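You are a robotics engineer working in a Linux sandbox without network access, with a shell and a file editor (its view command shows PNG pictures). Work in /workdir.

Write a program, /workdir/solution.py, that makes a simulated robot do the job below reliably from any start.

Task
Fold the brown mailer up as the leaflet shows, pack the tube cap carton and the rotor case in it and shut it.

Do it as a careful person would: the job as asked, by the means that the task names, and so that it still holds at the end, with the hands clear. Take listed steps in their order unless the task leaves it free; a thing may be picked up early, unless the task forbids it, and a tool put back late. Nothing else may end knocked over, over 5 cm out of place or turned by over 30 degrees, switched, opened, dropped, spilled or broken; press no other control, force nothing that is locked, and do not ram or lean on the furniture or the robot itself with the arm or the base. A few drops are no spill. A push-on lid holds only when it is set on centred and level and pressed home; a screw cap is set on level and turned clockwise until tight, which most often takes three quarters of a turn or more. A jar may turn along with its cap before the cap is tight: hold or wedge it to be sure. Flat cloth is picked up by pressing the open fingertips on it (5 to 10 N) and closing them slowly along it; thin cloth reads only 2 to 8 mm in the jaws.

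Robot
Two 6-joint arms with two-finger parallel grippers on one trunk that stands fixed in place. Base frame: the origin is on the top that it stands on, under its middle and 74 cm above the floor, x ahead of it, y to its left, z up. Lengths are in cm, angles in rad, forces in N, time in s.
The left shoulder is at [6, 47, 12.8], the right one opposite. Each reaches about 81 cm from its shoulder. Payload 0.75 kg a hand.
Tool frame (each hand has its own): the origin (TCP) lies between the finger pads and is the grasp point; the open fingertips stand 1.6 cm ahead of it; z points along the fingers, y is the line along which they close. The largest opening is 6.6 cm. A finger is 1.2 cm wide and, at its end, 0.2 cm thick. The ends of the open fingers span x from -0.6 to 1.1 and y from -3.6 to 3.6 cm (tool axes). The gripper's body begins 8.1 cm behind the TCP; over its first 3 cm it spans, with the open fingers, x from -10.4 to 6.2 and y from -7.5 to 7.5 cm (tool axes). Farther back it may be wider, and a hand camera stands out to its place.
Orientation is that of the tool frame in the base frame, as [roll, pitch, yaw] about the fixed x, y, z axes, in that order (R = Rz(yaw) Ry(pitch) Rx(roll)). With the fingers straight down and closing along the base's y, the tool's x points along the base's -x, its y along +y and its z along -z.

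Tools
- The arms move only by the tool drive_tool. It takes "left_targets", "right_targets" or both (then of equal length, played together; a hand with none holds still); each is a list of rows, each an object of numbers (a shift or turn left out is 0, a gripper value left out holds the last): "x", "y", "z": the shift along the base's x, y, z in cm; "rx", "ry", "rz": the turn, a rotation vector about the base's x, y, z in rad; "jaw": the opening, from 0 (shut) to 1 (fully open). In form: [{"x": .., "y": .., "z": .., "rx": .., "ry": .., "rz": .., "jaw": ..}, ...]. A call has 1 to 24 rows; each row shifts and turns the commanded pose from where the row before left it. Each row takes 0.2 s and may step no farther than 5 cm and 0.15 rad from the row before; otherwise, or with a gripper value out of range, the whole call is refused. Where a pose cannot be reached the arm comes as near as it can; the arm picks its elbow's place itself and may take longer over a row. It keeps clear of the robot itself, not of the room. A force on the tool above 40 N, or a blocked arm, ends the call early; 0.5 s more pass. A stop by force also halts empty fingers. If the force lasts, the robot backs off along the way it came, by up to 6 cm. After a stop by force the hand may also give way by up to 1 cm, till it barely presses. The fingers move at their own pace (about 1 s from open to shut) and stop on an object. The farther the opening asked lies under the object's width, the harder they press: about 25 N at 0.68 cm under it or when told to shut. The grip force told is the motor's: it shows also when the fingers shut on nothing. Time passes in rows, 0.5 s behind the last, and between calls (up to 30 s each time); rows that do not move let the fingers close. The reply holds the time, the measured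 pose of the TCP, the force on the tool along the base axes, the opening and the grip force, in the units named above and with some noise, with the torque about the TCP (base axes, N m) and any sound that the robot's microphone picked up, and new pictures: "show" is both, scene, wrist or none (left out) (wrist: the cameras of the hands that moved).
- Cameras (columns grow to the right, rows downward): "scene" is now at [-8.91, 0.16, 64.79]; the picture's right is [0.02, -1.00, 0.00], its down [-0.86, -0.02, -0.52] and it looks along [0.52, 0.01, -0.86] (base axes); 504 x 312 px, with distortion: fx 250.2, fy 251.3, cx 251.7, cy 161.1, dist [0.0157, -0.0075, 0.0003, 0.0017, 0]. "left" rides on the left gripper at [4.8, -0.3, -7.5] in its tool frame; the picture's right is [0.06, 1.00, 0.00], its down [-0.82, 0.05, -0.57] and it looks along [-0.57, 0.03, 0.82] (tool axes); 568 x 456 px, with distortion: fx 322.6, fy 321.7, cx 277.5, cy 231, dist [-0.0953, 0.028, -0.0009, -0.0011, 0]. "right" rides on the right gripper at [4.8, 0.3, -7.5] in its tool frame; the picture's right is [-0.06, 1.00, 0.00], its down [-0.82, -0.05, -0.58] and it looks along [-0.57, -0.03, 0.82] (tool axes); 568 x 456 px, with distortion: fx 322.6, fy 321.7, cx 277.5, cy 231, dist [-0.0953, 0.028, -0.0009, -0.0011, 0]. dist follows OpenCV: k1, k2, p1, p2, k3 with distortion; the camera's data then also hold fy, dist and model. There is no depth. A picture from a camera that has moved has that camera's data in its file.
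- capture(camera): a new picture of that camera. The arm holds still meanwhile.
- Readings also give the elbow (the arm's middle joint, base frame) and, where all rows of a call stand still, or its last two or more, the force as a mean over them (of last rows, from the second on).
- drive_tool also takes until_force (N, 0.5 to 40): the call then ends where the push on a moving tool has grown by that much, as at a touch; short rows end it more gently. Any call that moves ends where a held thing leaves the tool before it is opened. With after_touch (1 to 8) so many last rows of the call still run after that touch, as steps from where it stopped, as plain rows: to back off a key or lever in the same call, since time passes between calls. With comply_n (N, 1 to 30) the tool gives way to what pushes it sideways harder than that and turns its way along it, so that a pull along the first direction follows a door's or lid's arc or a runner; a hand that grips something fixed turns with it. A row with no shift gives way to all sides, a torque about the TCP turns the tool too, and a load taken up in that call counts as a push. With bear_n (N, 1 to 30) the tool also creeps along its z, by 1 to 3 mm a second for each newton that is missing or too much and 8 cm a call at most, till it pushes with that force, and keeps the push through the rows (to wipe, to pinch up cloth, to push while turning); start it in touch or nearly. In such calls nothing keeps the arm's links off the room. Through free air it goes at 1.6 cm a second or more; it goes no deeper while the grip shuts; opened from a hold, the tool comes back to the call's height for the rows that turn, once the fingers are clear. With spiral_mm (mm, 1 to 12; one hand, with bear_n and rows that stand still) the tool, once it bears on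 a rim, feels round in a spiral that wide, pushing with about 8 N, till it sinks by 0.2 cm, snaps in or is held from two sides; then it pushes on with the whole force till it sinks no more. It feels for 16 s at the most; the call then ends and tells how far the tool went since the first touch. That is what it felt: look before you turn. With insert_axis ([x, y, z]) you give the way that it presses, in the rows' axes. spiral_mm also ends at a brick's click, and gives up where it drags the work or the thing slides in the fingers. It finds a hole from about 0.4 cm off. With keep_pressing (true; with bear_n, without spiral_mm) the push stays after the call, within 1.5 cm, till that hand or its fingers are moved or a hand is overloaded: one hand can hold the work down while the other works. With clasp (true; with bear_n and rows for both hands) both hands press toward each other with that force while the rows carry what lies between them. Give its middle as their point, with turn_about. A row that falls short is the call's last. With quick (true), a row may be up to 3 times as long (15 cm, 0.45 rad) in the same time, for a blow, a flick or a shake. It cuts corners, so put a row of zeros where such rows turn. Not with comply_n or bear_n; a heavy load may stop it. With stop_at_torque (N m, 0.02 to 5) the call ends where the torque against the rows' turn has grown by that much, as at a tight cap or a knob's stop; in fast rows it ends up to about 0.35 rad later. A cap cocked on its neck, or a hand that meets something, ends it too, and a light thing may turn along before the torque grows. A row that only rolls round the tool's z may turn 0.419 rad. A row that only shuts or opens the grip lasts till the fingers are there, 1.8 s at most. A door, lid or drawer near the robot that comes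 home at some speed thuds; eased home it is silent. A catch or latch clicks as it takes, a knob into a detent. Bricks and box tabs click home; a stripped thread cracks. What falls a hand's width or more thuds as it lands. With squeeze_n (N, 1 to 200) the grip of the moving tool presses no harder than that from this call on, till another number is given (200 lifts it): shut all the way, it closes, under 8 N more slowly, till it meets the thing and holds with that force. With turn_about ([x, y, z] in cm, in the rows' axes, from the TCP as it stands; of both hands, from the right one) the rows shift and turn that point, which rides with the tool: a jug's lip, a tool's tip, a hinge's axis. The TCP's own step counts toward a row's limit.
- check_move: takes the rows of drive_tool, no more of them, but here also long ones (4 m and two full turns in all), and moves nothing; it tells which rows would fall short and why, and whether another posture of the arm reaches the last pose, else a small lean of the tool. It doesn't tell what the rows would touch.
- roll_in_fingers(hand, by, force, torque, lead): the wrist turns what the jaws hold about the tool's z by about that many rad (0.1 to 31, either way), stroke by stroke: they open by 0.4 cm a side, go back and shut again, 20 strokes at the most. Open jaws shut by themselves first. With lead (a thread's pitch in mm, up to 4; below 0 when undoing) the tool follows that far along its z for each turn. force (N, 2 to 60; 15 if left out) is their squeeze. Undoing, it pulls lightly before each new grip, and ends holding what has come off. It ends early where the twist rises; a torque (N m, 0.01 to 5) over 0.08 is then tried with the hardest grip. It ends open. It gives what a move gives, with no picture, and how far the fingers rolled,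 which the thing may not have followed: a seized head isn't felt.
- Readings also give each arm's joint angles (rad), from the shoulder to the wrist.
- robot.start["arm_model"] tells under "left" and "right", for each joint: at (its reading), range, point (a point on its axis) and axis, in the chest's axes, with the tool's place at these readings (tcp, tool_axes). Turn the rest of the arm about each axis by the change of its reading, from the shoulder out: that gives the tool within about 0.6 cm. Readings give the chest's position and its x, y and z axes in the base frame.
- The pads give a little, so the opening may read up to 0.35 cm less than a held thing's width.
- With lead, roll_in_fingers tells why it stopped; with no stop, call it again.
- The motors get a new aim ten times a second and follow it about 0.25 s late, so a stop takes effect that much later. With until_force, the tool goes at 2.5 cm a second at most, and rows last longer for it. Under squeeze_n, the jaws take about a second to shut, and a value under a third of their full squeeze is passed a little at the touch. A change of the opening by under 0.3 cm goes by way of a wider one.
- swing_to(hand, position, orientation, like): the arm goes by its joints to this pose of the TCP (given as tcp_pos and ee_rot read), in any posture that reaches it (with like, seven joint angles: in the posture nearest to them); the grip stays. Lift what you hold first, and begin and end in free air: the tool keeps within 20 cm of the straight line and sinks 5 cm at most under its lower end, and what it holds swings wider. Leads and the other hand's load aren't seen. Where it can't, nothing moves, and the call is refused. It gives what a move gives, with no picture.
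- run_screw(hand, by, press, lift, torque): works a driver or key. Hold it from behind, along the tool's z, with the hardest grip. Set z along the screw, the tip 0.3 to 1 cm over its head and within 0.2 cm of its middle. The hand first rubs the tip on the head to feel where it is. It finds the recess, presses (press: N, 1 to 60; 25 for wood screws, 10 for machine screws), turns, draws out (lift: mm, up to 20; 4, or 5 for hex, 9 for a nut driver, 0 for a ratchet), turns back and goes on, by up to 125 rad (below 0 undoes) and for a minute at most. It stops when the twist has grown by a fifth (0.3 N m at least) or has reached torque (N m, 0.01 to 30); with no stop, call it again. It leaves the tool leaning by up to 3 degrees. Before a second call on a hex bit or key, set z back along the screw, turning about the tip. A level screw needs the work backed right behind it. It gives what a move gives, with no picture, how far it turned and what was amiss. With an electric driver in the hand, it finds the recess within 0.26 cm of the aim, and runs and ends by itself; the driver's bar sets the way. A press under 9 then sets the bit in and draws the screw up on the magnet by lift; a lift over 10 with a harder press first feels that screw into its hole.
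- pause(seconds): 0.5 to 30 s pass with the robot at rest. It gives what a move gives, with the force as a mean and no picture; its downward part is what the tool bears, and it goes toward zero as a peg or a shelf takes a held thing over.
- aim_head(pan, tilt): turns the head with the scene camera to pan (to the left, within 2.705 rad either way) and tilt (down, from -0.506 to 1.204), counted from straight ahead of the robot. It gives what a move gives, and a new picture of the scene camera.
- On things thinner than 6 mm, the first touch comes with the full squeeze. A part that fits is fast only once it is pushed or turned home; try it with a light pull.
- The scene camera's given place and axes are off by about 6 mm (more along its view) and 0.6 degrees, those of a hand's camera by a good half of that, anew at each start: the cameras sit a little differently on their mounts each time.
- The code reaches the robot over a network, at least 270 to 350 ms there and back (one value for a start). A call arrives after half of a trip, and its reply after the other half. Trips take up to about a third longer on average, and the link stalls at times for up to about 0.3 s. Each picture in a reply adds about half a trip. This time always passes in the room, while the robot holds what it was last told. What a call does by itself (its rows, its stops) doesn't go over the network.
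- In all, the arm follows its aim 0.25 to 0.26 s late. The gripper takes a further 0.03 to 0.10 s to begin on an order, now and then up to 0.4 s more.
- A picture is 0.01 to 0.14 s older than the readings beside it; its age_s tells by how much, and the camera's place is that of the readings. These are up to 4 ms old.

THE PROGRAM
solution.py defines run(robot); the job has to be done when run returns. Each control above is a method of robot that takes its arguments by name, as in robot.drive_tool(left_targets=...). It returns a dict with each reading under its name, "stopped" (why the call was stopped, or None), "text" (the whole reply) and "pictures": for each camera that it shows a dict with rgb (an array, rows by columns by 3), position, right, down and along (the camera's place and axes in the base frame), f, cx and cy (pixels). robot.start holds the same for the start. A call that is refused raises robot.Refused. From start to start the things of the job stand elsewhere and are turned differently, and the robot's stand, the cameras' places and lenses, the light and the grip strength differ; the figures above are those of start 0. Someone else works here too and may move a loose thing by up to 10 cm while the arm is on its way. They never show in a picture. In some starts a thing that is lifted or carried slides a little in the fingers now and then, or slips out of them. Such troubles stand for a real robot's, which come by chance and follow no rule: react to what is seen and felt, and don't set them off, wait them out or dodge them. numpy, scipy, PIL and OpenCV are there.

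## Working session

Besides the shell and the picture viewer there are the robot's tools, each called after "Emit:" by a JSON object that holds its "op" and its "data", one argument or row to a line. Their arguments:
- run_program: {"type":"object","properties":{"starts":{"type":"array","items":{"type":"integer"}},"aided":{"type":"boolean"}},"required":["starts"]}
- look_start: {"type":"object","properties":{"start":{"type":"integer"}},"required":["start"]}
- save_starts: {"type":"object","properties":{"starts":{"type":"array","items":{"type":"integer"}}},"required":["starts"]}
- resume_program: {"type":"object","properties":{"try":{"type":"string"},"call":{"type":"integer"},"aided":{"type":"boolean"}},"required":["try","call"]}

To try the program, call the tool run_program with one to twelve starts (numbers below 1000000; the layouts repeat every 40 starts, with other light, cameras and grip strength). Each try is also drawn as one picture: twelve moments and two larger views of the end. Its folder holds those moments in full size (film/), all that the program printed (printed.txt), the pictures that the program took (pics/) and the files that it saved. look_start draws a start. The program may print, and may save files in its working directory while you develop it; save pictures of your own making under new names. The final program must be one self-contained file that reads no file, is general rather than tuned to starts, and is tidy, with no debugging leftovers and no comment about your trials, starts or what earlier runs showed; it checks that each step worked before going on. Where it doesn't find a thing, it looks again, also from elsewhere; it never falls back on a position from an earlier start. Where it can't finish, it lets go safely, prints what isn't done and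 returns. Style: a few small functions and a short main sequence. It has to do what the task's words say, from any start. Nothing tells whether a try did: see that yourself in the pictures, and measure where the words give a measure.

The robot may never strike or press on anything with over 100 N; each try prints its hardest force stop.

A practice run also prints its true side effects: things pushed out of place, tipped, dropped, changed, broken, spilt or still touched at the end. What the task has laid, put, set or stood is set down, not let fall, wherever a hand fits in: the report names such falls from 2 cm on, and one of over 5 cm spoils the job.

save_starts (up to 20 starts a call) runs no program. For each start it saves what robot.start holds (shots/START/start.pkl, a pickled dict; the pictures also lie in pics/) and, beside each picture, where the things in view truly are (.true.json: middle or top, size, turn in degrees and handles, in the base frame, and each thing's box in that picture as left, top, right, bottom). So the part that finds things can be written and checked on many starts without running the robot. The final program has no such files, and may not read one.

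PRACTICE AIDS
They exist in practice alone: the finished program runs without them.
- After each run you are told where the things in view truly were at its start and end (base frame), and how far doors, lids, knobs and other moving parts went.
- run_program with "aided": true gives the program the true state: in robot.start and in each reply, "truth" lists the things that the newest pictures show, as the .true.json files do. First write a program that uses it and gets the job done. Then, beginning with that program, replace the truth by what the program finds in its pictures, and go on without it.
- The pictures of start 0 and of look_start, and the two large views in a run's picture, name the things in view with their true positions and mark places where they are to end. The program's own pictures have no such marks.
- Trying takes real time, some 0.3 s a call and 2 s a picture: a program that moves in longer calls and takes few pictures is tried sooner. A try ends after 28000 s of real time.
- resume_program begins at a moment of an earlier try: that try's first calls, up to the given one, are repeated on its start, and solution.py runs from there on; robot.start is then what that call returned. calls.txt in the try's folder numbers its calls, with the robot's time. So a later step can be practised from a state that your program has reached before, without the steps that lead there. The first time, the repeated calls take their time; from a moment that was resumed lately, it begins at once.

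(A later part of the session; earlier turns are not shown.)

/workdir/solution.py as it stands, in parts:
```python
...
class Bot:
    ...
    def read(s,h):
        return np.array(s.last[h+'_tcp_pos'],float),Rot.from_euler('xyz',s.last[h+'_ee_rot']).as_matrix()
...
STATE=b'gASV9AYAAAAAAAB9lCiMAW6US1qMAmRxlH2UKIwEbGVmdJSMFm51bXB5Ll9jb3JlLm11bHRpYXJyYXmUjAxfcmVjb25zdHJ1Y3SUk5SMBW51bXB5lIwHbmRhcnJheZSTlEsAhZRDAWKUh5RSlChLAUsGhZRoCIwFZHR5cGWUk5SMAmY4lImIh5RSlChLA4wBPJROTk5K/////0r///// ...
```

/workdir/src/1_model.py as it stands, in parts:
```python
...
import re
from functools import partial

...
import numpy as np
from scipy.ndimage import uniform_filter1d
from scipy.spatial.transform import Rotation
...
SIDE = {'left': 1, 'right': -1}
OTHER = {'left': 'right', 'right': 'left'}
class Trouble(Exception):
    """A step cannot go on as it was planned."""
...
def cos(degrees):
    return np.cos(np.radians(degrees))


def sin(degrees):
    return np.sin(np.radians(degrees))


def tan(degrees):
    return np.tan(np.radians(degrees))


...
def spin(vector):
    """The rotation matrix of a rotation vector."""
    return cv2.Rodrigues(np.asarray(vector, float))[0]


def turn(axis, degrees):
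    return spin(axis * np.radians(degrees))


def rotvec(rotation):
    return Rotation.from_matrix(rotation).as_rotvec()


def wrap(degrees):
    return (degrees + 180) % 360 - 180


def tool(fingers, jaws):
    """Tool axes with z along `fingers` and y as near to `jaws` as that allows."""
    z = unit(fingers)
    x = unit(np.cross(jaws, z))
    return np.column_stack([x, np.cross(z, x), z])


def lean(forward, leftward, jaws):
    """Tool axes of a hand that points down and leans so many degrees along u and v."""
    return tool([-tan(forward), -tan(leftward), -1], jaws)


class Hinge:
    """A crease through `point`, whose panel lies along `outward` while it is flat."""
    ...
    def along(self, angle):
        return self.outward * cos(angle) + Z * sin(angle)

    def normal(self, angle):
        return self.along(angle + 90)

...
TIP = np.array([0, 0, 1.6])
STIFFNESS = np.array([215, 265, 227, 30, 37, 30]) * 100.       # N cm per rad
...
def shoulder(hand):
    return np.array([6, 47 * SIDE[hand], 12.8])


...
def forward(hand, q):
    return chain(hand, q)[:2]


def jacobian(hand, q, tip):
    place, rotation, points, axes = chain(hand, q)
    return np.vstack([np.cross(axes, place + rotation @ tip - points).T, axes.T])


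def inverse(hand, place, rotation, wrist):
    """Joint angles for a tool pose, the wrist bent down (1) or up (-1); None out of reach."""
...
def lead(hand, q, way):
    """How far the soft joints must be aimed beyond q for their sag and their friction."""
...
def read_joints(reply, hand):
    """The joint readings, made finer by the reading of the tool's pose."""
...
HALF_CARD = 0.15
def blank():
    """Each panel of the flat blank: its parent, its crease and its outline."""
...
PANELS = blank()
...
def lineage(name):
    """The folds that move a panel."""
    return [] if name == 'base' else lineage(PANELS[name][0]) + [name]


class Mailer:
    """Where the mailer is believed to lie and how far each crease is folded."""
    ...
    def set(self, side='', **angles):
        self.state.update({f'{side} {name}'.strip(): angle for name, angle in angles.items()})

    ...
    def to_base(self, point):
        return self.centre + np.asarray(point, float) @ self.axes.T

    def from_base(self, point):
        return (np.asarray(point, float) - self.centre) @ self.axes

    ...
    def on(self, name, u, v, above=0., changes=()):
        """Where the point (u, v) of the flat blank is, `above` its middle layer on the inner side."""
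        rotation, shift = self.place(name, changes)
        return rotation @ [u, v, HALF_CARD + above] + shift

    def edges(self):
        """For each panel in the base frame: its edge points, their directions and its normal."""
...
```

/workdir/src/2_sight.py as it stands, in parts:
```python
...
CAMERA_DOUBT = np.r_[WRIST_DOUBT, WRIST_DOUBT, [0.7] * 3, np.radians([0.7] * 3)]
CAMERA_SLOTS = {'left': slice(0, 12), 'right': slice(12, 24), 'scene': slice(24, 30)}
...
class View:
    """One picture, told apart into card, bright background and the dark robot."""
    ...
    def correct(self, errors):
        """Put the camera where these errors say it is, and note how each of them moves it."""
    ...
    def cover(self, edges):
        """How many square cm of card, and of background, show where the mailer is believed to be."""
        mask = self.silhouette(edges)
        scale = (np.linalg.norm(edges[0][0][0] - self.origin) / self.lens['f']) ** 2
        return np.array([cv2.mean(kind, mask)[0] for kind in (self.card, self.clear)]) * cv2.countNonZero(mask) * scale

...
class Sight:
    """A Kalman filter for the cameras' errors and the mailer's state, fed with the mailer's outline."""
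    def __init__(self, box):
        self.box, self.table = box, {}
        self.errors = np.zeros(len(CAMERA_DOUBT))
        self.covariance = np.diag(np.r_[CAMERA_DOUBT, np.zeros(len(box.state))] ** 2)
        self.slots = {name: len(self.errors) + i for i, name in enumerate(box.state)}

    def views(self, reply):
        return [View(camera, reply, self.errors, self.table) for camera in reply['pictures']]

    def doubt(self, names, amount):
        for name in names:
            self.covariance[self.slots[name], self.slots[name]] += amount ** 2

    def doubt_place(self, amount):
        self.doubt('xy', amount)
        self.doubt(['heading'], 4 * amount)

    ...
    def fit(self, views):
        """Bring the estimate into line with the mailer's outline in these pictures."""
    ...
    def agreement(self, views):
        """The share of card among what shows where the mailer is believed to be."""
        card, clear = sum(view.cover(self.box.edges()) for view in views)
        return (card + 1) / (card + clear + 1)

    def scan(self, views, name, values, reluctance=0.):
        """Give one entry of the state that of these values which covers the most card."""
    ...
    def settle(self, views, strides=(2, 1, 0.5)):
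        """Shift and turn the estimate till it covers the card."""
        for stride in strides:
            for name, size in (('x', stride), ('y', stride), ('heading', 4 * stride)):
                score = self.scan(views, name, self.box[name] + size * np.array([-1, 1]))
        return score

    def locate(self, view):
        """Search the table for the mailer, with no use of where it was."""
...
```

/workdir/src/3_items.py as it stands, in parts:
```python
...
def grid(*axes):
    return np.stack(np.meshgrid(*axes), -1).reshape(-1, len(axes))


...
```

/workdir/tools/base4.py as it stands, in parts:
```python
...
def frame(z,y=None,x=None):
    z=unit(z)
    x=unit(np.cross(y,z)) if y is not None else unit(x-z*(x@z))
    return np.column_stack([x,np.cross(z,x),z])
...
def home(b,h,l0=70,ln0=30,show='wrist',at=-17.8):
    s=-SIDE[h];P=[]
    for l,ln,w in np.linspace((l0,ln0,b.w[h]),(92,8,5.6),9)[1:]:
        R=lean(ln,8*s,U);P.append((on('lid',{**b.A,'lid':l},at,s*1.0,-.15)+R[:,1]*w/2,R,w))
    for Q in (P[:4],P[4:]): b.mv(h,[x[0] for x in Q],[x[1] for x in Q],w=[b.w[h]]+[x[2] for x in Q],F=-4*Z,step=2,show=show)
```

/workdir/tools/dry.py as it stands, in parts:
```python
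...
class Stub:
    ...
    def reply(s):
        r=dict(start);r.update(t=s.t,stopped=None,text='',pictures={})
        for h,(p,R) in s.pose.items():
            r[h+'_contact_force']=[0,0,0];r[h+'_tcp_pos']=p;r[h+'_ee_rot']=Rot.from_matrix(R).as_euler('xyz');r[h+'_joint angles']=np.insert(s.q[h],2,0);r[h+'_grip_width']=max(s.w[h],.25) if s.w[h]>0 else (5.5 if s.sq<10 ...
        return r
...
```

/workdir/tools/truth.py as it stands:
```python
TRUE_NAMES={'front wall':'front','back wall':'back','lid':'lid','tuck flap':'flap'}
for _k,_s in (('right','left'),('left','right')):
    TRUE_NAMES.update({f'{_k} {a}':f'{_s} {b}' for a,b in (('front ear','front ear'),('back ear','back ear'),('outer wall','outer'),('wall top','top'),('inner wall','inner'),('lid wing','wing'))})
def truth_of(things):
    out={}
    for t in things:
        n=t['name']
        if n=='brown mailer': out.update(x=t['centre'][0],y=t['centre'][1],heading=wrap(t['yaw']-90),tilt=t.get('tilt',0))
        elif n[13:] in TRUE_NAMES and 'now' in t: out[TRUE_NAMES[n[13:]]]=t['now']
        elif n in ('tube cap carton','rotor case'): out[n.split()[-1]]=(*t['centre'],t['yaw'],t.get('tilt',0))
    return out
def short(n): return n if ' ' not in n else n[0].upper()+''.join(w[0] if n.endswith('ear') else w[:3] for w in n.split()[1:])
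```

```bash
cd /workdir && cat > src/4_moves.py <<'E'


# ---------------------------------------------------------------- moving

OPEN = 6.6
FULL_SQUEEZE = 200
ROWS_PER_CALL = 24


class Goal(NamedTuple):
    """A pose of the fingertips, with the opening and the push to have there; None keeps what is."""
    point: np.ndarray = None
    axes: np.ndarray = None
    jaw: float = None
    force: np.ndarray = 0 * Z
    stride: float = 2.


class Arm:
    """What one arm was last told, in its true joint angles."""

    def __init__(self, hand, reply):
        self.hand, self.offsets, self.tip, self.jaw = hand, np.zeros(6), TIP, OPEN
        self.halt(reply)

    def measured(self, reply):
        return read_joints(reply, self.hand) + self.offsets

    def halt(self, reply):
        """Take note of a stop, which leaves the commanded pose only roughly known."""
        self.q, self.way, self.force, self.unsure = self.measured(reply), np.zeros(6), 0 * Z, True
        self.command = forward(self.hand, self.q - self.offsets + lead(self.hand, self.q, self.way))

    def row(self, q, force, jaw):
        """The row that brings the soft joints to q, with this push at the fingertips."""
        self.way = np.clip(self.way + (q - self.q) / 0.002, -1, 1)
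        self.q, self.force, self.jaw = q, force, jaw
        push = force @ jacobian(self.hand, q, self.tip)[:3] / STIFFNESS
        place, rotation = forward(self.hand, q - self.offsets + lead(self.hand, q, self.way) + push)
        shift, twist = place - self.command[0], rotvec(rotation @ self.command[1].T)
        share = 1 / max(1, norm(shift) / 4.95, norm(twist) / 0.149)
        self.command = self.command[0] + share * shift, spin(share * twist) @ self.command[1]
        values = np.r_[share * shift, share * twist, np.clip(jaw / OPEN, 0, 1)]
        return dict(zip(('x', 'y', 'z', 'rx', 'ry', 'rz', 'jaw'), values.tolist()))


class Job:
    """The robot, what is known about the mailer and the items, and moves in the mailer's frame."""

    def __init__(self, robot):
        self.robot, self.reply, self.box = robot, robot.start, Mailer()
        self.sight = Sight(self.box)
        self.arms = {hand: Arm(hand, self.reply) for hand in SIDE}
        self.items, self.packed = {}, set()

    def call(self, control, **arguments):
        try:
            self.reply = getattr(self.robot, control)(**arguments)
        except self.robot.Refused as refusal:
            raise Trouble(f'{control} was refused: {refusal}') from None

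    def width(self, hand):
        return self.reply[f'{hand}_grip_width']

    def pose(self, hand, measured=False):
        """The fingertips' place and axes as last told, or as measured."""
        arm = self.arms[hand]
        place, rotation = forward(hand, arm.measured(self.reply) if measured else arm.q)
        return self.box.from_base(place + rotation @ arm.tip), self.box.axes.T @ rotation

    def lag(self, hand):
        return self.pose(hand, measured=True)[0] - self.pose(hand)[0]

    def fixed(self, point, axes, jaw=OPEN):
        """The goal for a pose that is given in the base frame."""
        return Goal(self.box.from_base(point), self.box.axes.T @ axes, jaw)

    def joints(self, hand, point, axes, wrist):
        rotation = self.box.axes @ axes
        q = inverse(hand, self.box.to_base(point) - rotation @ self.arms[hand].tip, rotation, wrist)
        if q is None:
            raise Trouble(f'the {hand} hand cannot reach')
        return q

    def plan(self, hand, goals):
        """The joint angles, push and opening for each row of straight moves through these goals."""
        arm, plan = self.arms[hand], []
        last = Goal(*self.pose(hand), arm.jaw, arm.force @ self.box.axes)
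        for goal in goals:
            goal = Goal(*(old if new is None else new for old, new in zip(last, goal)))
            shift, twist, push = goal.point - last.point, rotvec(goal.axes @ last.axes.T), goal.force - last.force
            count = 1 + int(max(norm(shift) / goal.stride, norm(twist) / 0.11, norm(push) / 5))
            for k in np.arange(1, count + 1) / count:
                q = self.joints(hand, last.point + k * shift, spin(k * twist) @ last.axes, np.sign(arm.q[4]))
                plan.append((q, self.box.axes @ (last.force + k * push), last.jaw + k * (goal.jaw - last.jaw)))
            last = goal
        if abs(np.diff([arm.q] + [q for q, _, _ in plan], axis=0)).max() > 0.8:
            raise Trouble(f'the {hand} wrist cannot follow')
        return plan

    def route(self, hand, goal, tip=TIP, wrist=1):
        """A plan that goes by the joints through free air, after a swing where the arm needs one."""
        arm = self.arms[hand]
        arm.tip = tip
        q = self.joints(hand, goal.point, goal.axes, wrist)
        if arm.unsure or wrist * arm.q[4] < 0:
            place, rotation = forward(hand, q - arm.offsets)
            self.call('swing_to', hand=hand, position=place.tolist(), like=np.insert(q, 2, 0).tolist(),
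                      orientation=Rotation.from_matrix(rotation).as_euler('xyz').tolist())
            if self.reply['stopped']:
                self.halt()
                raise Trouble(self.reply['stopped'])
            arm.way, arm.q, arm.command, arm.unsure = np.sign(q - arm.q), q, (place, rotation), False
        poses = [forward(hand, between) for between in np.linspace(arm.q, q, 21)]
        count = 1 + int(20 * max(max(norm(b[0] - a[0]) / 4, norm(rotvec(b[1] @ a[1].T)) / 0.13)
                                 for a, b in zip(poses, poses[1:])))
        return [(between, 0 * Z, goal.jaw) for between in np.linspace(arm.q, q, count + 1)[1:]]

    def halt(self):
        for arm in self.arms.values():
            arm.halt(self.reply)

    def play(self, plans, wait=1, show='none', stops=3, **options):
        """Run these hands' plans together. Go on after a harmless stop; raise Trouble after any other."""
        count = max(map(len, plans.values())) + wait
        plans = {hand: plan + plan[-1:] * (count - len(plan)) for hand, plan in plans.items()}
        for first in range(0, count, ROWS_PER_CALL):
            end = first + ROWS_PER_CALL
            rows = {f'{hand}_targets': [self.arms[hand].row(*state) for state in plan[first:end]]
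                    for hand, plan in plans.items()}
            self.call('drive_tool', **rows, **options, show=show if end >= count else 'none')
            stop = re.search(r'.*(?:stopped in|as far as the arm can:) row (\d+).*', self.reply['text'])
            if stop:
                rest = {hand: plans[hand][first + int(stop[1]) - 1:] if hand in plans
                        else [(arm.q, arm.force, arm.jaw)] for hand, arm in self.arms.items()}
                self.halt()
                if not stops or 'left the tool' not in (self.reply['stopped'] or 'left the tool'):
                    raise Trouble(stop[0])
                return self.play(rest, 1, show, stops - 1, **options)

    def move(self, hand, *goals, **options):
        self.play({hand: self.plan(hand, goals)}, **options)

    def look_from(self, x, y, z, forward_lean, outward_lean, roll):
        """Bring both hands to this pose and its mirror image, and take all three pictures."""
        self.play({hand: self.route(hand, self.fixed([x, s * y, z], lean(forward_lean, s * outward_lean, s * U)
                                                     @ turn(Z, s * roll))) for hand, s in SIDE.items()}, 2, 'both')
        return self.sight.views(self.reply)

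    def survey(self, folds=()):
        """Take the hands out of the way, and measure where the mailer is and how far these folds stand."""
        self.sight.follow(self.look_from(*LOOKOUT), folds)

    def approach(self, hand, goal, tip=TIP, wrist=1, folds=()):
        """Travel to a goal near the mailer and measure the mailer once more from there."""
        self.play({hand: self.route(hand, goal, tip, wrist)}, 2, 'wrist')
        self.sight.glance(self.sight.views(self.reply), folds)

    def grip(self, hand, least=0.1, most=0.7, force=0 * Z, squeeze=FULL_SQUEEZE):
        """Shut the jaws, and make sure by their width that they hold the right thing."""
        self.move(hand, Goal(jaw=0, force=force), wait=3, squeeze_n=squeeze)
        if not least < self.width(hand) < most:
            raise Trouble(f'the {hand} hand missed its grip')
E
cat > src/5_skills.py <<'E'


# ---------------------------------------------------------------- handling the card

CARD_FRICTION = 0.7
ARM_STIFFNESS = 3.5  # N per cm, sideways


def hold(job, hand, spot, axes, jaw, force=12):
    """Press the mailer down with the fingertips."""
    spot = np.array(spot, float)
    job.approach(hand, Goal(spot + 7 * Z, axes, jaw), TIP - 0.6 * np.sign(axes[2, 0]) * U)
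    job.move(hand, Goal(spot + 1.2 * Z), Goal(spot, force=-4 * Z, stride=0.4), Goal(force=-force * Z))
    if abs(job.lag(hand)[2]) > 0.55:
        raise Trouble(f'the {hand} hand did not come down on the card')


def release(job, hand, jaw=None, distance=5, then=5 * Z):
    """Let go where the hand has got to, and draw it back along its fingers."""
    point, axes = job.pose(hand, measured=True)
    back = point - distance * axes[:, 2]
    job.move(hand, Goal(point, axes), Goal(jaw=jaw), Goal(back), Goal(back + then, stride=3), wait=0,
             squeeze_n=FULL_SQUEEZE)


def drag(job, hands, x, heading=0):
    """Slide the mailer to the robot's centre line with the hands that hold it; the first one presses it down."""
    box, holder = job.box, hands[0]
    grips = {hand: (*job.pose(hand), job.arms[hand].force) for hand in hands}

    def slide(target, pull):
        start = np.array([box['x'], box['y'], box['heading']])
        plans = {hand: [] for hand in hands}
        for place in np.linspace(start, target, 3 + int(norm((target - start) * [1, 1, 0.25])))[1:]:
            box.set(**dict(zip(('x', 'y', 'heading'), place)))
            for hand, (point, axes, force) in grips.items():
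                q = job.joints(hand, point, axes, np.sign(job.arms[hand].q[4]))
                plans[hand].append((q, force + pull * (hand == holder), job.arms[hand].jaw))
        job.play(plans)
        return box.axes @ job.lag(holder) * [1, 1, 0]

    target, way = np.array([x, 0, heading]), x * U - box.centre
    pull = -CARD_FRICTION * grips[holder][2][2] * way / max(norm(way), 1)
    lag = slide(target, pull)
    if norm(lag) > 0.6:
        lag = slide(target, pull - ARM_STIFFNESS * lag)
    slide(target + lag, 0 * Z)


def crease(job, hand, edge, outward, flip, squeeze=12, tilt=45, jaw=OPEN, slant=0):
    """Start a fold: one fingertip holds the card down while the other one lifts its edge."""
    axis, press = np.cross(outward, Z), -(squeeze + 1.5) * Z
    upright = tool(-Z - tan(slant) * axis, -flip * outward)
    spot = edge - (jaw - 0.3) * outward + 0.3 * Z
    job.approach(hand, Goal(spot + 5 * Z, turn(axis, -4) @ upright, jaw), TIP + flip * jaw / 2 * V)
    job.move(hand, Goal(spot + Z), Goal(spot, force=-6 * Z, stride=0.4))
    job.move(hand, Goal(job.pose(hand, measured=True)[0], turn(axis, -3) @ upright, force=press), wait=0)
    job.grip(hand, jaw - 1.8, jaw + 0.2, press, squeeze)
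    job.arms[hand].tip = TIP + flip * job.width(hand) / 2 * V
    spot = job.pose(hand)[0] + job.lag(hand) * [1, 1, 0]
    job.move(hand, *[Goal(spot, turn(axis, angle) @ upright, force=press) for angle in np.linspace(0, tilt, 14)])
    job.move(hand, Goal(jaw=min(OPEN, job.width(hand) + 0.5), force=press), Goal(spot + 0.3 * Z),
             Goal(spot + 2 * Z - 1.5 * job.pose(hand)[1][:, 2]), Goal(spot + 7 * Z), wait=0, squeeze_n=FULL_SQUEEZE)


def scoop(job, hand, panel, hinge, length, angle, flip, slant=0, wrist=1):
    """Get one finger under a barely raised panel, with the hand at `angle`, and pinch it up to that angle."""
    axes = hinge.hand(angle, flip, slant)

    def entry(back):
        under_edge = hinge.at(job.box[panel], length, -HALF_CARD) - 0.45 * hinge.normal(angle)
        depth = min(2.3, (under_edge[2] - 0.15 - 0.2 * cos(angle)) / sin(angle) - 0.6 * abs(sin(slant)))
        jaw = depth * tan(angle - job.box[panel]) + 1.5
        point = under_edge - depth * hinge.along(angle) + jaw / 2 * hinge.normal(angle)
        return Goal(point - back * axes[:, 2], axes, jaw), depth / cos(angle - job.box[panel])

    def squeezed(fold):
        gap = depth * sin(angle - fold)
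        point = hinge.at(fold, length - depth) - gap / 2 * hinge.normal(angle)
        return Goal(point, jaw=gap + 0.3, force=-2 * Z * (fold > job.box[panel]), stride=1)

    job.approach(hand, entry(4)[0], wrist=wrist, folds=[panel])
    inside, depth = entry(0)
    job.move(hand, entry(3)[0], inside._replace(stride=1))
    job.move(hand, *map(squeezed, np.linspace(job.box[panel], angle, 6)), wait=0)
    job.box.state[panel] = angle
    job.grip(hand, force=-2 * Z)


def pinch(job, hand, panel, spot, fingers, flip, jaw=3.2, distance=7, wrist=1):
    """Take a raised panel between the jaws; `spot` and `fingers` are given on the flat blank."""
    def at(back):
        axes = job.box.place(panel)[0] @ tool(fingers, flip * Z)
        return Goal(job.box.on(panel, *spot) - back * axes[:, 2], axes, jaw)

    job.approach(hand, at(distance), wrist=wrist, folds=lineage(panel))
    job.move(hand, at(distance - 1), at(0), wait=0)
    job.grip(hand)


def carry(job, hand, panel, stages, forces=0 * Z):
    """Move the hand that grips a panel so that its innermost folds pass through these stages."""
    box, stages = job.box, np.reshape(stages, (len(stages), -1))
    folds = lineage(panel)[-stages.shape[1]:]
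    (point, axes), (rotation, shift) = job.pose(hand), box.place(panel)
    point, axes = (point - shift) @ rotation, rotation.T @ axes
    last, goals = np.r_[[box[fold] for fold in folds], job.arms[hand].force @ box.axes], []
    for stage in np.hstack([stages, np.broadcast_to(forces, (len(stages), 3))]):
        for between in np.linspace(last, stage, 2 + int(abs(stage - last)[:-3].max() / 6.2))[1:]:
            box.state.update(zip(folds, between))
            rotation, shift = box.place(panel)
            goals.append(Goal(rotation @ point + shift, rotation @ axes, force=between[-3:]))
        last = stage
    job.move(hand, *goals)
    if job.width(hand) < 0.1:
        raise Trouble(f'the {panel} slipped out of the {hand} hand')


def hold_side(job, hand):
    """Hold the mailer by this hand's side: on the flat wall, or on top of the finished one."""
    s = SIDE[hand]
    if job.box[f'{hand} outer'] > 80:
        hold(job, hand, [0, 7.9 * s, 6.2], lean(0, 35 * s, s * U), 6)
    else:
        hold(job, hand, [0, 11.5 * s, 0.3], lean(0, 30 * s, s * U), OPEN)


def hold_front(job, hand):
    s = SIDE[hand]
    pinch(job, hand, 'front', (9, 2.8 * s), [-cos(35), -s * sin(35), 0], -s, jaw=3)
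    carry(job, hand, 'front', [91], -8 * Z)
E
cat > src/6_steps.py <<'E'


# ---------------------------------------------------------------- the steps

STATION = 24          # the mailer's middle stands this far ahead for the work
CLEAR_OF_POST = 31.8  # and this far while its lid is lifted
LOOKOUT = (29, 21, 19, 0, 30, 0)
CALIBRATION_POSES = [LOOKOUT, (25, 16, 16, -29, 35, 117), (18, 21, 12, -24, 29, 83), (15, 17, 12, 39, -9, 7),
                     (18, 18, 10, 22, 46, -124), (15, 15, 10, -27, 20, -88), (25, 22, 10, 19, 38, 134)]


def calibrate(job):
    """Find the mailer, and from its outline the true poses of the cameras and the hands."""
    job.call('aim_head', pan=0, tilt=1.15)
    for _ in range(3):
        if job.sight.calibrate(job.look_from(*pose) for pose in CALIBRATION_POSES):
            break
    else:
        raise Trouble('the flat mailer was not found')
    for hand, arm in job.arms.items():
        arm.offsets = job.sight.errors[CAMERA_SLOTS[hand]][:6]
        arm.q = arm.q + arm.offsets
    job.survey()


def square_up(job):
    """Drag the mailer to its station, in strokes where it has far to turn."""
    box = job.box
    for _ in range(7):
        heading = box.state['heading'] = wrap(box['heading'])
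        if abs(heading) < 7 and norm(box.centre - STATION * U) < 2:
            return
        stroke = np.clip(heading, -60, 60)
        hold(job, 'right', [0, 0, 0.3], turn(Z, stroke / 2 - heading) @ lean(18, 0, V), 5.5, force=10)
        drag(job, ['right'], STATION if stroke == heading else min(box['x'], 14), heading - stroke)
        release(job, 'right', distance=7)
        job.survey()
    raise Trouble('the mailer does not come to its place')


def crease_inner_wall(job, hand):
    s = SIDE[hand]
    crease(job, hand, np.array([2.5, 20.5 * s, 0]), s * V, -s)
    job.box.set(hand, inner=20)


def crease_wing(job, hand):
    crease(job, hand, np.array([-16.3, 12.1, 0]), V, -1, squeeze=11, tilt=40, jaw=5.6, slant=25)
    job.box.set(hand, wing=18)


def crease_front_wall(job, hand):
    crease(job, hand, np.array([11, -3, 0]), U, 1, squeeze=18, tilt=42)
    job.box.set(front=19)


def fold_front_wall(job, hand):
    """Card springs back, so each fold is taken well past upright, and more than once."""
    scoop(job, hand, 'front', Hinge([5.16, -3, HALF_CARD], U), 5.84, 50, 1, slant=20)
    carry(job, hand, 'front', [135, 80, 135, 80, 135, 78], -6 * Z)
    release(job, hand, 3)


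def fold_back_wall(job, hand):
    """Lift the lid by its wing, which brings the back wall up, and bend the lid back out of the way."""
    holder, wall = OTHER[hand], PANELS['back'][1]
    hold(job, holder, [-3, -13.5, 0.3], lean(0, -30, -U), 3.5)
    drag(job, [holder], CLEAR_OF_POST)
    scoop(job, hand, 'left wing', Hinge([-16.5, 7.2, HALF_CARD], V), 4.9, 43, 1, slant=-5, wrist=-1)
    carry(job, hand, 'left wing', [(25, 0, 22), (55, 0, 8)], [3 * wall.normal(25), 3 * wall.normal(55)])
    drag(job, [holder, hand], STATION)
    carry(job, hand, 'left wing', [(90, 0, 0), (128, 0, 0), (135, -45, 0), (152, -66, 0), (80, -28, 0)],
          [3 * U, 2 * U - 8 * Z, -10 * Z, -8 * Z, -2 * Z])
    release(job, hand, 3, 6, then=5 * V)
    release(job, holder)


def fold_ears(job, hand):
    s = SIDE[hand]
    hold_side(job, OTHER[hand])
    for wall, way, slant in (('back', -1, 33), ('front', 1, 12)):
        ear = f'{hand} {wall} ear'
        if job.box[ear] < 65:
            pinch(job, hand, ear, (8.2 * way, 10.8 * s), [-way * cos(slant), -s * sin(slant), 0], -s * way)
            carry(job, hand, ear, [146, 82, 146, 82, 146, 86])
            release(job, hand, 2.5, then=5 * Z + 5 * s * V)
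    release(job, OTHER[hand])


def raise_side(job, hand):
    """Stand the side wall up, then grip it lower down to break the stiff crease along its top."""
    s, inner = SIDE[hand], f'{hand} inner'
    wall = Hinge([1, 8.33 * s, HALF_CARD], s * V)
    hold_side(job, OTHER[hand])
    if job.box[f'{hand} outer'] < 30:
        scoop(job, hand, inner, Hinge([2, 14.92 * s, HALF_CARD], s * V), 5.58, 50, -s)
        carry(job, hand, inner, [(45, 0, 30), (90, 0, 20), (46, 0, 20)], [2 * wall.normal(45), -2 * s * V, 0 * Z])
        release(job, hand, 4.6, 4, then=0 * Z)
    else:
        job.approach(hand, Goal(wall.at(job.box[f'{hand} outer'], 15, 1.1), wall.hand(job.box[f'{hand} outer'], -s), 4.6))
    angle = job.box[f'{hand} outer']
    job.move(hand, Goal(wall.at(angle, 13, 1.1), wall.hand(angle, -s)), Goal(wall.at(angle, 6.14, 1.1), stride=1))
    job.move(hand, Goal(wall.at(angle, 6.14, 0.6), jaw=2.5, stride=0.2),
             Goal(wall.at(angle, 6.14), jaw=0.3, stride=0.2), wait=0)
    job.grip(hand, most=1.0)
    job.box.set(hand, top=0, inner=0)
    carry(job, hand, inner, [(29, 52, 0), (12, 105, 0), (45, 53, 0)], [-wall.normal(29), -2 * wall.normal(12), 0 * Z])
    release(job, hand, 4.6, 7, then=2 * Z)
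    job.box.set(hand, top=40, inner=17)
    release(job, OTHER[hand])


def ear_grip(box, side):
    """The goal that sets two fingertips on the sloping top edges of this side's ears."""
    s = SIDE[side]
    front, back = box.on(f'{side} front ear', 9.64, 12 * s), box.on(f'{side} back ear', -9.64, 12 * s)
    return Goal((front + back) / 2, lean(0, 15 * s, s * U), min(OPEN, front[0] - back[0] - 0.2))


def draw_walls_up(job, hand):
    """Pull the two ears under this hand together, which stands the front and back walls upright."""
    goals = []
    for front, back, force in np.linspace((job.box['front'], job.box['back'], 5), (92, 90, 10), 9):
        job.box.set(front=front, back=back)
        goals.append(ear_grip(job.box, hand)._replace(force=-force * Z))
    job.move(hand, *goals)


def straddle(box, side, outer, top, inner, radius, tilt, play):
    """The goal with one fingertip on the inner wall and the other one outside the outer wall."""
    s = SIDE[side]
    box.set(side, outer=outer, top=top, inner=inner)
    wall, axes = PANELS[f'{side} outer'][1], lean(0, tilt * s, V)
    point, across = box.on(f'{side} inner', 0, s * (14.92 + radius), -HALF_CARD), s * axes[:, 1]
    jaw = OPEN
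    if outer > 60:
        jaw = min(jaw, (wall.at(outer, 0, -HALF_CARD) - point) @ wall.normal(outer) / (across @ wall.normal(outer)) + play)
    return Goal(point + across * jaw / 2, axes, jaw)


def between(stages, count):
    """Evenly spaced rows from each stage to the next."""
    return [row for start, end in zip(stages, stages[1:]) for row in np.linspace(start, end, count + 1)[1:]]


def roll_side(job, hand):
    """Roll the inner wall over the ears and press its tab into the slot."""
    box, s, holder = job.box, SIDE[hand], OTHER[hand]
    braced = box[f'{holder} outer'] < 80
    if braced:
        grip = ear_grip(box, holder)
        job.approach(holder, grip._replace(point=grip.point + 5 * Z), folds=['front', 'back'])
        grip = ear_grip(box, holder)
        job.move(holder, grip._replace(point=grip.point + 0.8 * Z), grip._replace(force=-4 * Z, stride=0.3))
    else:
        hold_side(job, holder)
    stages = [(box[f'{hand} outer'], box[f'{hand} top'], box[f'{hand} inner'], 4, 28, 2), (80, 62, 24, 4, 28, 1),
              (88, 66, 26, 4, 28, 0), (91, 80, 30, 4, 25, 0), (91, 85, 55, 4, 20, 0), (91, 85, 72, 4.2, 10, 0),
              (91, 80, 92, 4.6, 0, 0)]
    first = straddle(box, hand, *stages[0])
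    job.approach(hand, first._replace(point=first.point + 2 * s * V + 4 * Z))
    job.move(hand, Goal(first.point + 1.2 * s * V), *[straddle(box, hand, *row) for row in between(stages[:3], 6)])
    if braced:
        draw_walls_up(job, holder)
    job.move(hand, *[straddle(box, hand, *row) for row in between(stages[2:], 6)])
    box.set(hand, outer=90, top=90, inner=90)
    latch(job, hand)
    release(job, holder, distance=7)


def latch(job, hand):
    """Squeeze the double wall, rock it and press on its top, till its tab clicks home."""
    s = SIDE[hand]
    foot, ridge = np.array([0, 8 * s, 1.5]), np.array([0, 7.9 * s, 6.2])
    for goal in (Goal(foot, lean(0, 0, V), 0, -3 * Z, 1), Goal(axes=lean(0, -8 * s, V), force=-8 * Z),
                 Goal(axes=lean(0, -16 * s, V), force=-8 * Z)):
        job.move(hand, goal, wait=3)
        if 'click' in job.reply['text']:
            break
    clicked = 'click' in job.reply['text']
    job.move(hand, Goal(foot, lean(0, 0, V), 1.5), Goal(jaw=3), Goal(foot + 7 * Z), wait=0)
    if not clicked:
        job.move(hand, Goal(jaw=0), Goal(ridge + 0.8 * Z), Goal(ridge, force=-4 * Z, stride=0.3),
                 Goal(force=-12 * Z), wait=2)
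    release(job, hand, distance=3)


def fold_flap(job, hand):
    hold_front(job, OTHER[hand])
    pinch(job, hand, 'flap', (-24, 5), [sin(15), -cos(15), 0], 1, jaw=5, distance=10, wrist=-1)
    carry(job, hand, 'flap', [128, 66])
    release(job, hand, 2.5, 9, then=3 * V)
    release(job, OTHER[hand], 3)


def fold_wing(job, hand):
    """Turn the wing a little by hand, then push it round and squeeze it flat against the lid."""
    box, s, wing = job.box, SIDE[hand], f'{hand} wing'
    hinge = Hinge([-15.5, 7.2 * s, HALF_CARD], s * V)

    def behind(angle, gap=0.):
        yaw, (rotation, shift) = np.interp(angle, [0, 110], [35, 0]), box.place('lid')
        across = hinge.normal(-yaw)
        point = hinge.at(angle, 3.8, -np.interp(angle, [40, 110], [0.35, 0.15]) - gap)
        jaw = max(0, point[2] + np.interp(angle, [80, 130], [1, 0]))
        axes = tool(-hinge.along(-yaw) + tan(25) * U, s * across)
        return Goal(rotation @ (point - jaw / 2 * across) + shift, rotation @ axes, jaw)

    hold_front(job, OTHER[hand])
    if box[wing] < 14:
        pinch(job, hand, wing, (-16.8, 10.3 * s), [cos(27), -s * sin(27), 0], s, jaw=4)
        carry(job, hand, wing, [50, 21])
        release(job, hand, 2.5, 6, then=6 * s * V)
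    first = behind(box[wing], 1.5)
    job.approach(hand, first._replace(point=first.point - 7 * first.axes[:, 2]), wrist=-1, folds=lineage(wing))
    job.move(hand, behind(box[wing], 1.5), *map(behind, np.linspace(box[wing], 170, 18)))
    job.move(hand, *map(behind, np.linspace(160, 90, 7)), wait=0)
    box.set(hand, wing=95)
    release(job, hand, distance=8, then=3 * s * V)
    release(job, OTHER[hand], 3)


def shut_lid(job, hand):
    """Bring the lid over with one finger behind it, while the other one steers the flap inside the front wall."""
    box, s, holder = job.box, SIDE[hand], OTHER[hand]

    def steer(lid, flap, tilt):
        box.set(lid=lid, flap=flap)
        axes, outside = lean(tilt, 8 * s, U), -box.place('lid')[0][:, 2]
        point, across = box.on('flap', -23.98, s, -HALF_CARD), axes[:, 1]
        jaw = np.clip(((point - box.on('lid', -18, 0, -HALF_CARD)) @ outside - 0.1) / (across @ outside), 2.5, 5)
        return Goal(point - jaw / 2 * across, axes, jaw)

    def press(lid, tilt, jaw):
        box.set(lid=lid)
        axes = lean(tilt, 8 * s, U)
        return Goal(box.on('lid', -17.8, s, -HALF_CARD) + jaw / 2 * axes[:, 1], axes, jaw, -4 * Z)

    hold(job, holder, [0, -8.15 * s, 6.2], lean(0, -48 * s, V), 0, force=15)
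    stages = [(box['lid'], box['flap'], -5), (0, 72, 0), (25, 80, 0), (40, 95, 8), (50, 110, 18), (62, 110, 28),
              (72, 113, 30)]
    first = steer(*stages[0])
    job.approach(hand, first._replace(point=first.point - 6 * first.axes[:, 2]))
    job.move(hand, *[steer(*row) for row in [stages[0]] + between(stages, 7)])
    job.move(hand, *[press(*row) for row in between([(72, 30, job.arms[hand].jaw), (92, 8, 5.6)], 8)],
             Goal(force=-10 * Z))
    box.set(lid=90, flap=90)
    release(job, hand)
    release(job, holder)
E
sed -i 's/^from functools import partial$/from typing import NamedTuple/; s/^from scipy.ndimage import uniform_filter1d$/from numpy.linalg import norm\nfrom scipy.ndimage import uniform_filter1d/; s/np\.linalg\.norm(/norm(/g' src/1_model.py src/2_sight.py; head -16 src/1_model.py
```

```text
"""Folds the brown mailer as its leaflet shows, packs the carton and the case in it and shuts it.

Lengths are in cm and forces in N. Fold and lean angles are in degrees, joint angles in rad.
Moves are given in the mailer's frame: u towards its front wall, v to the left, z up.
"""
import re
from typing import NamedTuple

import cv2
import numpy as np
from numpy.linalg import norm
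from scipy.ndimage import uniform_filter1d
from scipy.spatial.transform import Rotation

U, V, Z = np.eye(3)
SIDE = {'left': 1, 'right': -1}
```

```bash
cd /workdir && python3 - <<'E'
p='src/2_sight.py';s=open(p).read()
s=s.replace("""        return [View(camera, reply, self.errors, self.table) for camera in reply['pictures']]
""","""        \"\"\"The reply's pictures, with the scene camera's last.\"\"\"
        return [View(camera, reply, self.errors, self.table) for camera in sorted(reply['pictures'])]
""")
s+='''
    def calibrate(self, shots):
        """Learn the cameras' errors from several sets of views of the flat blank; tell whether they agree."""
        self.errors = np.zeros(len(CAMERA_DOUBT))
        self.covariance = np.diag(np.r_[CAMERA_DOUBT, np.zeros(len(self.box.state))] ** 2)
        usual = np.inf
        for *wrists, scene in shots:
            if self.agreement([scene]) < usual - 0.04:
                self.locate(scene)
                self.fit([scene])
            self.fit(wrists)
            scene.correct(self.errors)
            usual = self.agreement([scene])
        return min(usual, self.agreement(wrists)) > 0.88

    def refit(self, views, folds, amount):
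        """Fit the mailer alone, with a doubt of `amount` cm in its place and most of all in these folds."""
        self.covariance = 0 * self.covariance
        self.doubt_place(amount)
        self.doubt(FOLDS, 3 * amount)
        self.doubt(folds, 12 * amount)
        self.fit(views)

    def follow(self, views, folds):
        """Measure the mailer after a step that may have moved it, and left these folds at any angle."""
        self.settle(views)
        if self.agreement(views) < 0.75:
            self.locate(views[-1])
        for _ in range(2):
            for name in folds:
                self.scan(views, name, np.arange(-48, 130, 6), reluctance=0.3)
            self.settle(views)
        self.refit(views, folds, 0.5)

    def glance(self, views, folds):
        if self.agreement(views) < 0.7:
            raise Trouble('the mailer is not where it was')
        self.refit(views, folds, 0.25)
'''
s=s.replace("""        self.errors = np.zeros(len(CAMERA_DOUBT))
        self.covariance = np.diag(np.r_[CAMERA_DOUBT, np.zeros(len(box.state))] ** 2)
        self.slots = {name: len(self.errors) + i for i, name in enumerate(box.state)}
""","""        self.slots = {name: len(CAMERA_DOUBT) + i for i, name in enumerate(box.state)}
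        self.errors = self.covariance = None
""")
open(p,'w').write(s)
p='src/4_moves.py';s=open(p).read()
old=s[s.index("            stop = re.search"):s.index("    def move(self")]
new='''            stopped, cut = self.reply['stopped'], re.search(r'row (\\d+).*', self.reply['text'])
            if stopped or cut:
                reached = first + (int(cut[1]) - 1 if cut else 0)
                rest = {hand: plans[hand][reached:] if hand in plans else [(arm.q, arm.force, arm.jaw)]
                        for hand, arm in self.arms.items()}
                self.halt()
                if not stops or (stopped and 'left the tool' not in stopped):
                    raise Trouble(stopped or cut[0])
                return self.play(rest, 1, show, stops - 1, **options)

'''
s=s.replace(old,new).replace("self.items, self.packed = {}, set()","self.packed = {}")
open(p,'w').write(s)
E
cat > src/7_packing.py <<'E'


# ---------------------------------------------------------------- picking and packing

SEARCH_POSES = [LOOKOUT, (22, 32, 27, 0, -10, 0), (26, 22, 24, 0, 10, 100), (14, 20, 26, 0, -10, 180)]
COLUMNS = np.array([[0, 0], shoulder('left')[:2], shoulder('right')[:2]])
HAND_CORNERS = np.array([[0, 7.5, -11], [0, -7.5, -11], [6.2, 0, -10], [-10.4, 0, -13], [0, 0, -21]])
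GRIP_HEIGHT = 0.65
ITEM_SQUEEZE = 15


def find_item(job, name):
    """The item's pose (x, y, z of its foot, heading), looked for from one place after another."""
    found = []
    for pose in SEARCH_POSES:
        found += [spot_item(view, name) for view in job.look_from(*pose)]
        score, place = max(found, key=lambda spotted: spotted[0])
        if score > 0.65:
            break
    if score < 0.45:
        raise Trouble(f'the {name} was not found')
    return place


def item_grip(place, pitch):
    """The fingertips' point and axes, in the base frame, for holding an item at this pose."""
    return place[:3] + GRIP_HEIGHT * Z, turn(Z, place[3]) @ lean(pitch, 0, V)


def room(hand, place, pitch):
    """How far the hand stays from the robot's columns at this grip; 0 where it cannot reach."""
    point, axes = item_grip(place, pitch)
    if any(inverse(hand, point + rise * Z - axes @ TIP, axes, 1) is None for rise in (0, 9)):
        return 0
    return norm((point + HAND_CORNERS @ axes.T)[:, None, :2] - COLUMNS, axis=2).min()


def pick(job, name, place):
    """Lift the item by its long sides. Returns the hand, the item's pose and the hand's pitch."""
    hand = 'left' if place[1] > 0 else 'right'
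    headings = sorted(wrap(place[3] + np.array([0, 180])), key=abs)
    place, pitch = max(((np.r_[place[:3], heading], pitch) for pitch in (15, 30) for heading in headings),
                       key=lambda grip: min(room(hand, *grip), 13))
    point, axes = item_grip(place, pitch)
    job.play({hand: job.route(hand, job.fixed(point + 9 * Z, axes))}, 2, 'wrist')
    score, place = spot_item(job.sight.views(job.reply)[0], name, place)
    if score < 0.45:
        raise Trouble(f'the {name} is not where it was')
    grip = job.fixed(*item_grip(place, pitch))
    job.move(hand, grip._replace(point=grip.point + 3.5 * Z), grip._replace(stride=0.8), wait=0)
    job.grip(hand, SIZES[name][1] - 0.6, SIZES[name][1] + 0.4, squeeze=ITEM_SQUEEZE)
    job.move(hand, Goal(grip.point + 3 * Z, stride=0.8), wait=0)
    return hand, place, pitch


def put(job, hand, name, place, pitch, over=3):
    """Lower the held item onto this pose from `over` cm above it, and let go once it stands."""
    grip = job.fixed(*item_grip(place, pitch), jaw=0)
    job.move(hand, grip._replace(point=grip.point + over * Z), Goal(grip.point + Z, stride=1.2),
             Goal(grip.point, force=-3 * Z, stride=0.3))
    if job.width(hand) < SIZES[name][1] - 0.8:
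        raise Trouble(f'the {name} slipped out of the {hand} hand')
    if job.lag(hand)[2] > 0.9:
        job.move(hand, Goal(grip.point + over * Z))
        return False
    job.move(hand, Goal(job.pose(hand, measured=True)[0]), Goal(jaw=job.width(hand) + 0.8), wait=2)
    job.move(hand, Goal(grip.point + 3 * Z, stride=1), Goal(grip.point + 11 * Z), wait=2, show='wrist',
             squeeze_n=FULL_SQUEEZE)
    return True


def carry_low(job, hand, place, pitch):
    point, axes = item_grip(place, pitch)
    job.play({hand: job.route(hand, job.fixed(point + 3 * Z, axes, jaw=0))}, 0)


def swept(box):
    """Points (x, y) that the blank's edge passes on its way to the station and beyond it."""
    start = np.array([box['x'], box['y'], wrap(box['heading'])])
    turned = [[min(start[0], 14), 0, np.clip(start[2], -60, 60)]] if abs(start[2]) > 60 else []
    ghost, points = Mailer(), [[CLEAR_OF_POST - 16.5, 21, 0]]
    for x, y, heading in between([start, *turned, [STATION, 0, 0], [CLEAR_OF_POST, 0, 0]], 8):
        ghost.set(x=x, y=y, heading=heading)
        points += [edge[0][::3] for edge in ghost.edges()]
    return np.vstack(points)[:, :2]


def make_room(job, name):
    """Set the item aside if it lies where the blank or the hands have to pass."""
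    place, way = find_item(job, name), swept(job.box)
    if norm(way - place[:2], axis=1).min() > 6.5:
        return
    other = find_item(job, next(other for other in SIZES if other != name))
    spots = grid(np.arange(0., 27), np.sign(place[1]) * np.arange(20., 39))
    gaps = [norm(spots[:, None] - points, axis=2).min(1) - least
            for points, least in ((way, 8.5), (COLUMNS, 18), (other[None, :2], 11))]
    spot = spots[np.argmax(np.min(gaps, axis=0).clip(max=0) - 0.02 * norm(spots - place[:2], axis=1))]
    hand, place, pitch = pick(job, name, place)
    aside = np.r_[spot, 0, 0]
    carry_low(job, hand, aside, pitch)
    put(job, hand, name, aside, pitch)


def pack(job, name):
    """Lay the item lengthwise on the mailer's floor, beside the other one."""
    box = job.box
    hand, origin, pitch = pick(job, name, find_item(job, name))
    side = -sum(job.packed.values()) or SIDE[hand]
    inside = np.r_[box.to_base([-0.3, side * (5.6 - 0.63 * SIZES[name][1]), 0.3]), box['heading']]
    beside = np.r_[box.to_base([1, 16 * SIDE[hand], 0]), box['heading']]
    carry_low(job, hand, beside, pitch)
    job.move(hand, Goal(box.from_base(beside[:3]) + 8.3 * Z), wait=0)
    if not put(job, hand, name, inside, pitch, over=7.4):
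        job.move(hand, Goal(box.from_base(beside[:3]) + 8.3 * Z), wait=0)
        carry_low(job, hand, origin, pitch)
        put(job, hand, name, origin, pitch)
        raise Trouble(f'the {name} did not go down into the mailer')
    if spot_item(job.sight.views(job.reply)[0], name, inside)[0] < 0.3:
        raise Trouble(f'the {name} is not seen in the mailer')
    job.packed[name] = side
E
cat > src/8_main.py <<'E'


# ---------------------------------------------------------------- the job

def side_folds(side, **least):
    return {f'{side} {name.replace("_", " ")}': angle for name, angle in least.items()}


# What to do, with which hand or item, and the least angles at which it must leave the folds.
STEPS = [
    *[(make_room, name, {}) for name in SIZES],
    *[(crease_inner_wall, hand, side_folds(hand, inner=13)) for hand in SIDE],
    (crease_wing, 'left', {'left wing': 13}),
    (crease_front_wall, 'right', {'front': 13}),
    (fold_front_wall, 'right', {'front': 62}),
    (fold_back_wall, 'left', {'back': 62, 'lid': -60, 'left wing': -20}),
    *[(fold_ears, hand, side_folds(hand, back_ear=65, front_ear=65)) for hand in SIDE],
    *[step for hand in SIDE for step in ((raise_side, hand, side_folds(hand, outer=30, top=22, inner=0)),
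                                         (roll_side, hand, side_folds(hand, outer=80, top=70, inner=75)))],
    (fold_flap, 'left', {'flap': 50}),
    *[(fold_wing, hand, side_folds(hand, wing=80)) for hand in SIDE],
    *[(pack, name, {}) for name in SIZES],
    (shut_lid, 'right', {'lid': 80, 'flap': 75}),
]


def let_go(job):
    """Open both hands where they are and draw them back."""
    for hand in SIDE:
        try:
            release(job, hand, min(OPEN, job.width(hand) + 2), 3)
        except Trouble as trouble:
            print(f'The {hand} hand could not draw back: {trouble}.')


def attempt(job, step, subject, least):
    """Do one step and check it by eye; where it goes wrong, let go, look again and repeat it."""
    for _ in range(3):
        before = dict(job.box.state)
        try:
            if step is not make_room:
                square_up(job)
            step(job, subject)
            job.survey(list(least))
            if all(job.box[fold] >= angle for fold, angle in least.items()):
                return
            print(f'{step.__name__} ({subject}) did not take.')
        except Trouble as trouble:
            print(f'{step.__name__} ({subject}): {trouble}.')
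            let_go(job)
            job.box.state.update({fold: before[fold] for fold in FOLDS})
            job.survey(list(least))
    raise Trouble(f'{step.__name__} ({subject}) failed three times')


def run(robot):
    job, remaining = Job(robot), list(STEPS)
    try:
        calibrate(job)
        while remaining:
            attempt(job, *remaining[0])
            remaining.pop(0)
        print('The mailer is folded, packed and shut.')
    except Trouble as trouble:
        let_go(job)
        print(f'Stopped: {trouble}. Not done:', ', '.join(f'{step.__name__} ({what})' for step, what, _ in remaining))
E
cat > tools/dev.py <<'E'


# ================= development harness (not part of the final program)
import pickle, sys, base64, time
np.set_printoptions(precision=2, suppress=True, linewidth=200)
_LOG = open('log.txt', 'w'); _D = {'n': 0, 'calls': 0, 'last': {}, 'step': 0}
def _log(*a): print(*a, file=_LOG, flush=True)
_print = print
def print(*a, **k):
    if 'file' in k: return _print(*a, **k)
    _print(*a); _log('!', *a)
def _caller():
    f = sys._getframe(2); out = []
    while f:
        n = f.f_code.co_name
        if n not in ('call', 'play', 'move', 'attempt', 'run', '<module>', '_play', '_call', '<genexpr>', '<dictcomp>', '_attempt', '_run') and f.f_globals is globals(): out.append(n)
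        f = f.f_back
    return '<'.join(out[:2])
def _snap(job, tag):
    _D['n'] += 1; r = job.reply
    pickle.dump(dict(reply={k: v for k, v in r.items()}, box=dict(job.box.state), errors=job.sight.errors, table=job.sight.table, tag=tag), open(f"snap{_D['n']:03d}.pkl", 'wb'))
def _compare(job, tag, views=None):
    T = truth_of(job.reply.get('truth', [])); b = job.box
    s = f"   #{_D['n']} {tag} at {b['x']:.1f},{b['y']:.1f},{b['heading']:.0f}"
    if views: s += f" agree {job.sight.agreement(views):.2f} clear {sum(v.cover(b.edges()) for v in views)[1]:.0f}"
    if 'x' in T: s += f" err {b['x']-T['x']:.2f},{b['y']-T['y']:.2f},{wrap(b['heading']-T['heading']):.1f}" + (f" tilt {T['tilt']}" if T['tilt'] else '')
    for f in FOLDS:
        t = T.get(f, b[f] if not T else None)
        if t is not None and (abs(t - _D['last'].get(f, 0)) > 3 or abs(t - b[f]) > 4):
            s += f" {short(f)}={t:.0f}" + (f"({b[f]-t:+.0f})" if abs(b[f]-t) > 1.5 else ''); _D['last'][f] = t
    _log(s)
_call0 = Job.call
def _call(job, control, **kw):
    if _D.get('spy') and control == 'drive_tool' and kw.get('show') == 'none': kw['show'] = 'wrist'; spy = True
    else: spy = False
    _call0(job, control, **kw); _D['calls'] += 1; r = job.reply; _D['job'] = job
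    extra = ' | '.join(l for l in r['text'].split('\n') if not re.match(r'(t:|left_|right_|chest|head pan|left joints|right joints|stops so far)', l))
    s = f"{_D['calls']} {r['t']:.0f}s {_caller()}"
    for h in SIDE:
        if h + '_targets' in kw: s += f" {h[0]}{job.pose(h)[0].round(1)} lag{job.lag(h).round(1)} F{norm(r[h+'_contact_force']):.0f} w{job.width(h):.2f}"
    _log(re.sub(r'\[ +', '[', re.sub(r' +', ' ', s)), extra[:170])
    if r.get('pictures'): _snap(job, _caller())
    if spy: _compare(job, 'spy')
Job.call = _call
for _name in ('follow', 'glance'):
    def _wrap(f, name=_name):
        def g(sight, views, folds):
            a = sight.agreement(views)
            try: f(sight, views, folds)
            finally: _compare(_D['job'], f'{name} {a:.2f}', views)
        return g
    setattr(Sight, _name, _wrap(getattr(Sight, _name)))
_spot0 = spot_item
def spot_item(view, name, near=None):
    sc, p = _spot0(view, name, near); T = truth_of(_D['job'].reply.get('truth', []))
    _log(f"   item {name} {view.camera} {sc:.2f} {p.round(1)}", f"err {p[0]-T[name][0]:.2f},{p[1]-T[name][1]:.2f},{(p[3]-T[name][3]+90)%180-90:.0f} z{T[name][2]} tilt {T[name][4]}" if name in T else '')
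    return sc, p
def _state(job): return dict(box=job.box.state, errors=job.sight.errors, table=job.sight.table, packed=job.packed, arms={h: vars(a) for h, a in job.arms.items()}, D={k: v for k, v in _D.items() if k != 'job'})
_attempt0 = attempt
def attempt(job, step, subject, least):
    k = next(i for i, s in enumerate(STEPS) if s[:2] == (step, subject))
    if k < FIRST: return
    if k == 0: _log('   offsets', *(np.degrees(a.offsets) for a in job.arms.values()))
    pickle.dump((k, _D['calls'], _state(job)), open('state.pkl', 'ab'))
    if k >= LAST: raise SystemExit
    _log(f"== {k} {step.__name__} {subject} from call {_D['calls']} t={job.reply['t']:.0f} clock {time.strftime('%H:%M:%S')}")
    _D['spy'] = k in SPY
    _attempt0(job, step, subject, least)
_calibrate0 = calibrate
def calibrate(job):
    _D['job'] = job
    if not STATE: return _calibrate0(job)
    S = pickle.loads(base64.b64decode(STATE)); job.box.state.update(S['box']); job.packed = S['packed']; _D.update(S['D'])
    job.sight.errors, job.sight.table, job.sight.covariance = S['errors'], S['table'], np.zeros((len(S['errors']) + len(S['box']),) * 2)
    for h, a in job.arms.items(): vars(a).update(S['arms'][h])
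_run0 = run
def run(robot):
    try: _run0(robot)
    except SystemExit: pass
    _log('== end', time.strftime('%H:%M:%S'))
E
cat > tools/build.py <<'E'
"""build.py final | dev [last=K] [spy=1,2] [from=RUN:STEP]"""
import sys,glob,pickle,base64
src=''.join(open(f).read() for f in sorted(glob.glob('/workdir/src/[0-9]*.py')))
if sys.argv[1]=='dev':
    o=dict(a.split('=') for a in sys.argv[2:]);first=0;state=None
    if 'from' in o:
        run,k=o['from'].split(':');first=int(k);d=glob.glob(f'/workdir/runs/{run}*')[0];f=open(d+'/state.pkl','rb')
        while True:
            kk,calls,S=pickle.load(f)
            if kk==first: break
        state=base64.b64encode(pickle.dumps(S)).decode();print('resume',d.split('/')[-1],'call',calls)
    src+='\n\n'+open('/workdir/tools/truth.py').read()+f"FIRST,LAST,SPY,STATE={first},{o.get('last',99)},[{o.get('spy','')}],{state!r}\n"+open('/workdir/tools/dev.py').read()
    if 'extra' in o: src+=open(o['extra']).read()
open('/workdir/solution.py','w').write(src);print(len(src.split('\n')),'lines')
E
python3 tools/build.py final && python3 -m pyflakes solution.py 2>&1 | head
```

```text
1319 lines
python3.13: No module named pyflakes
```

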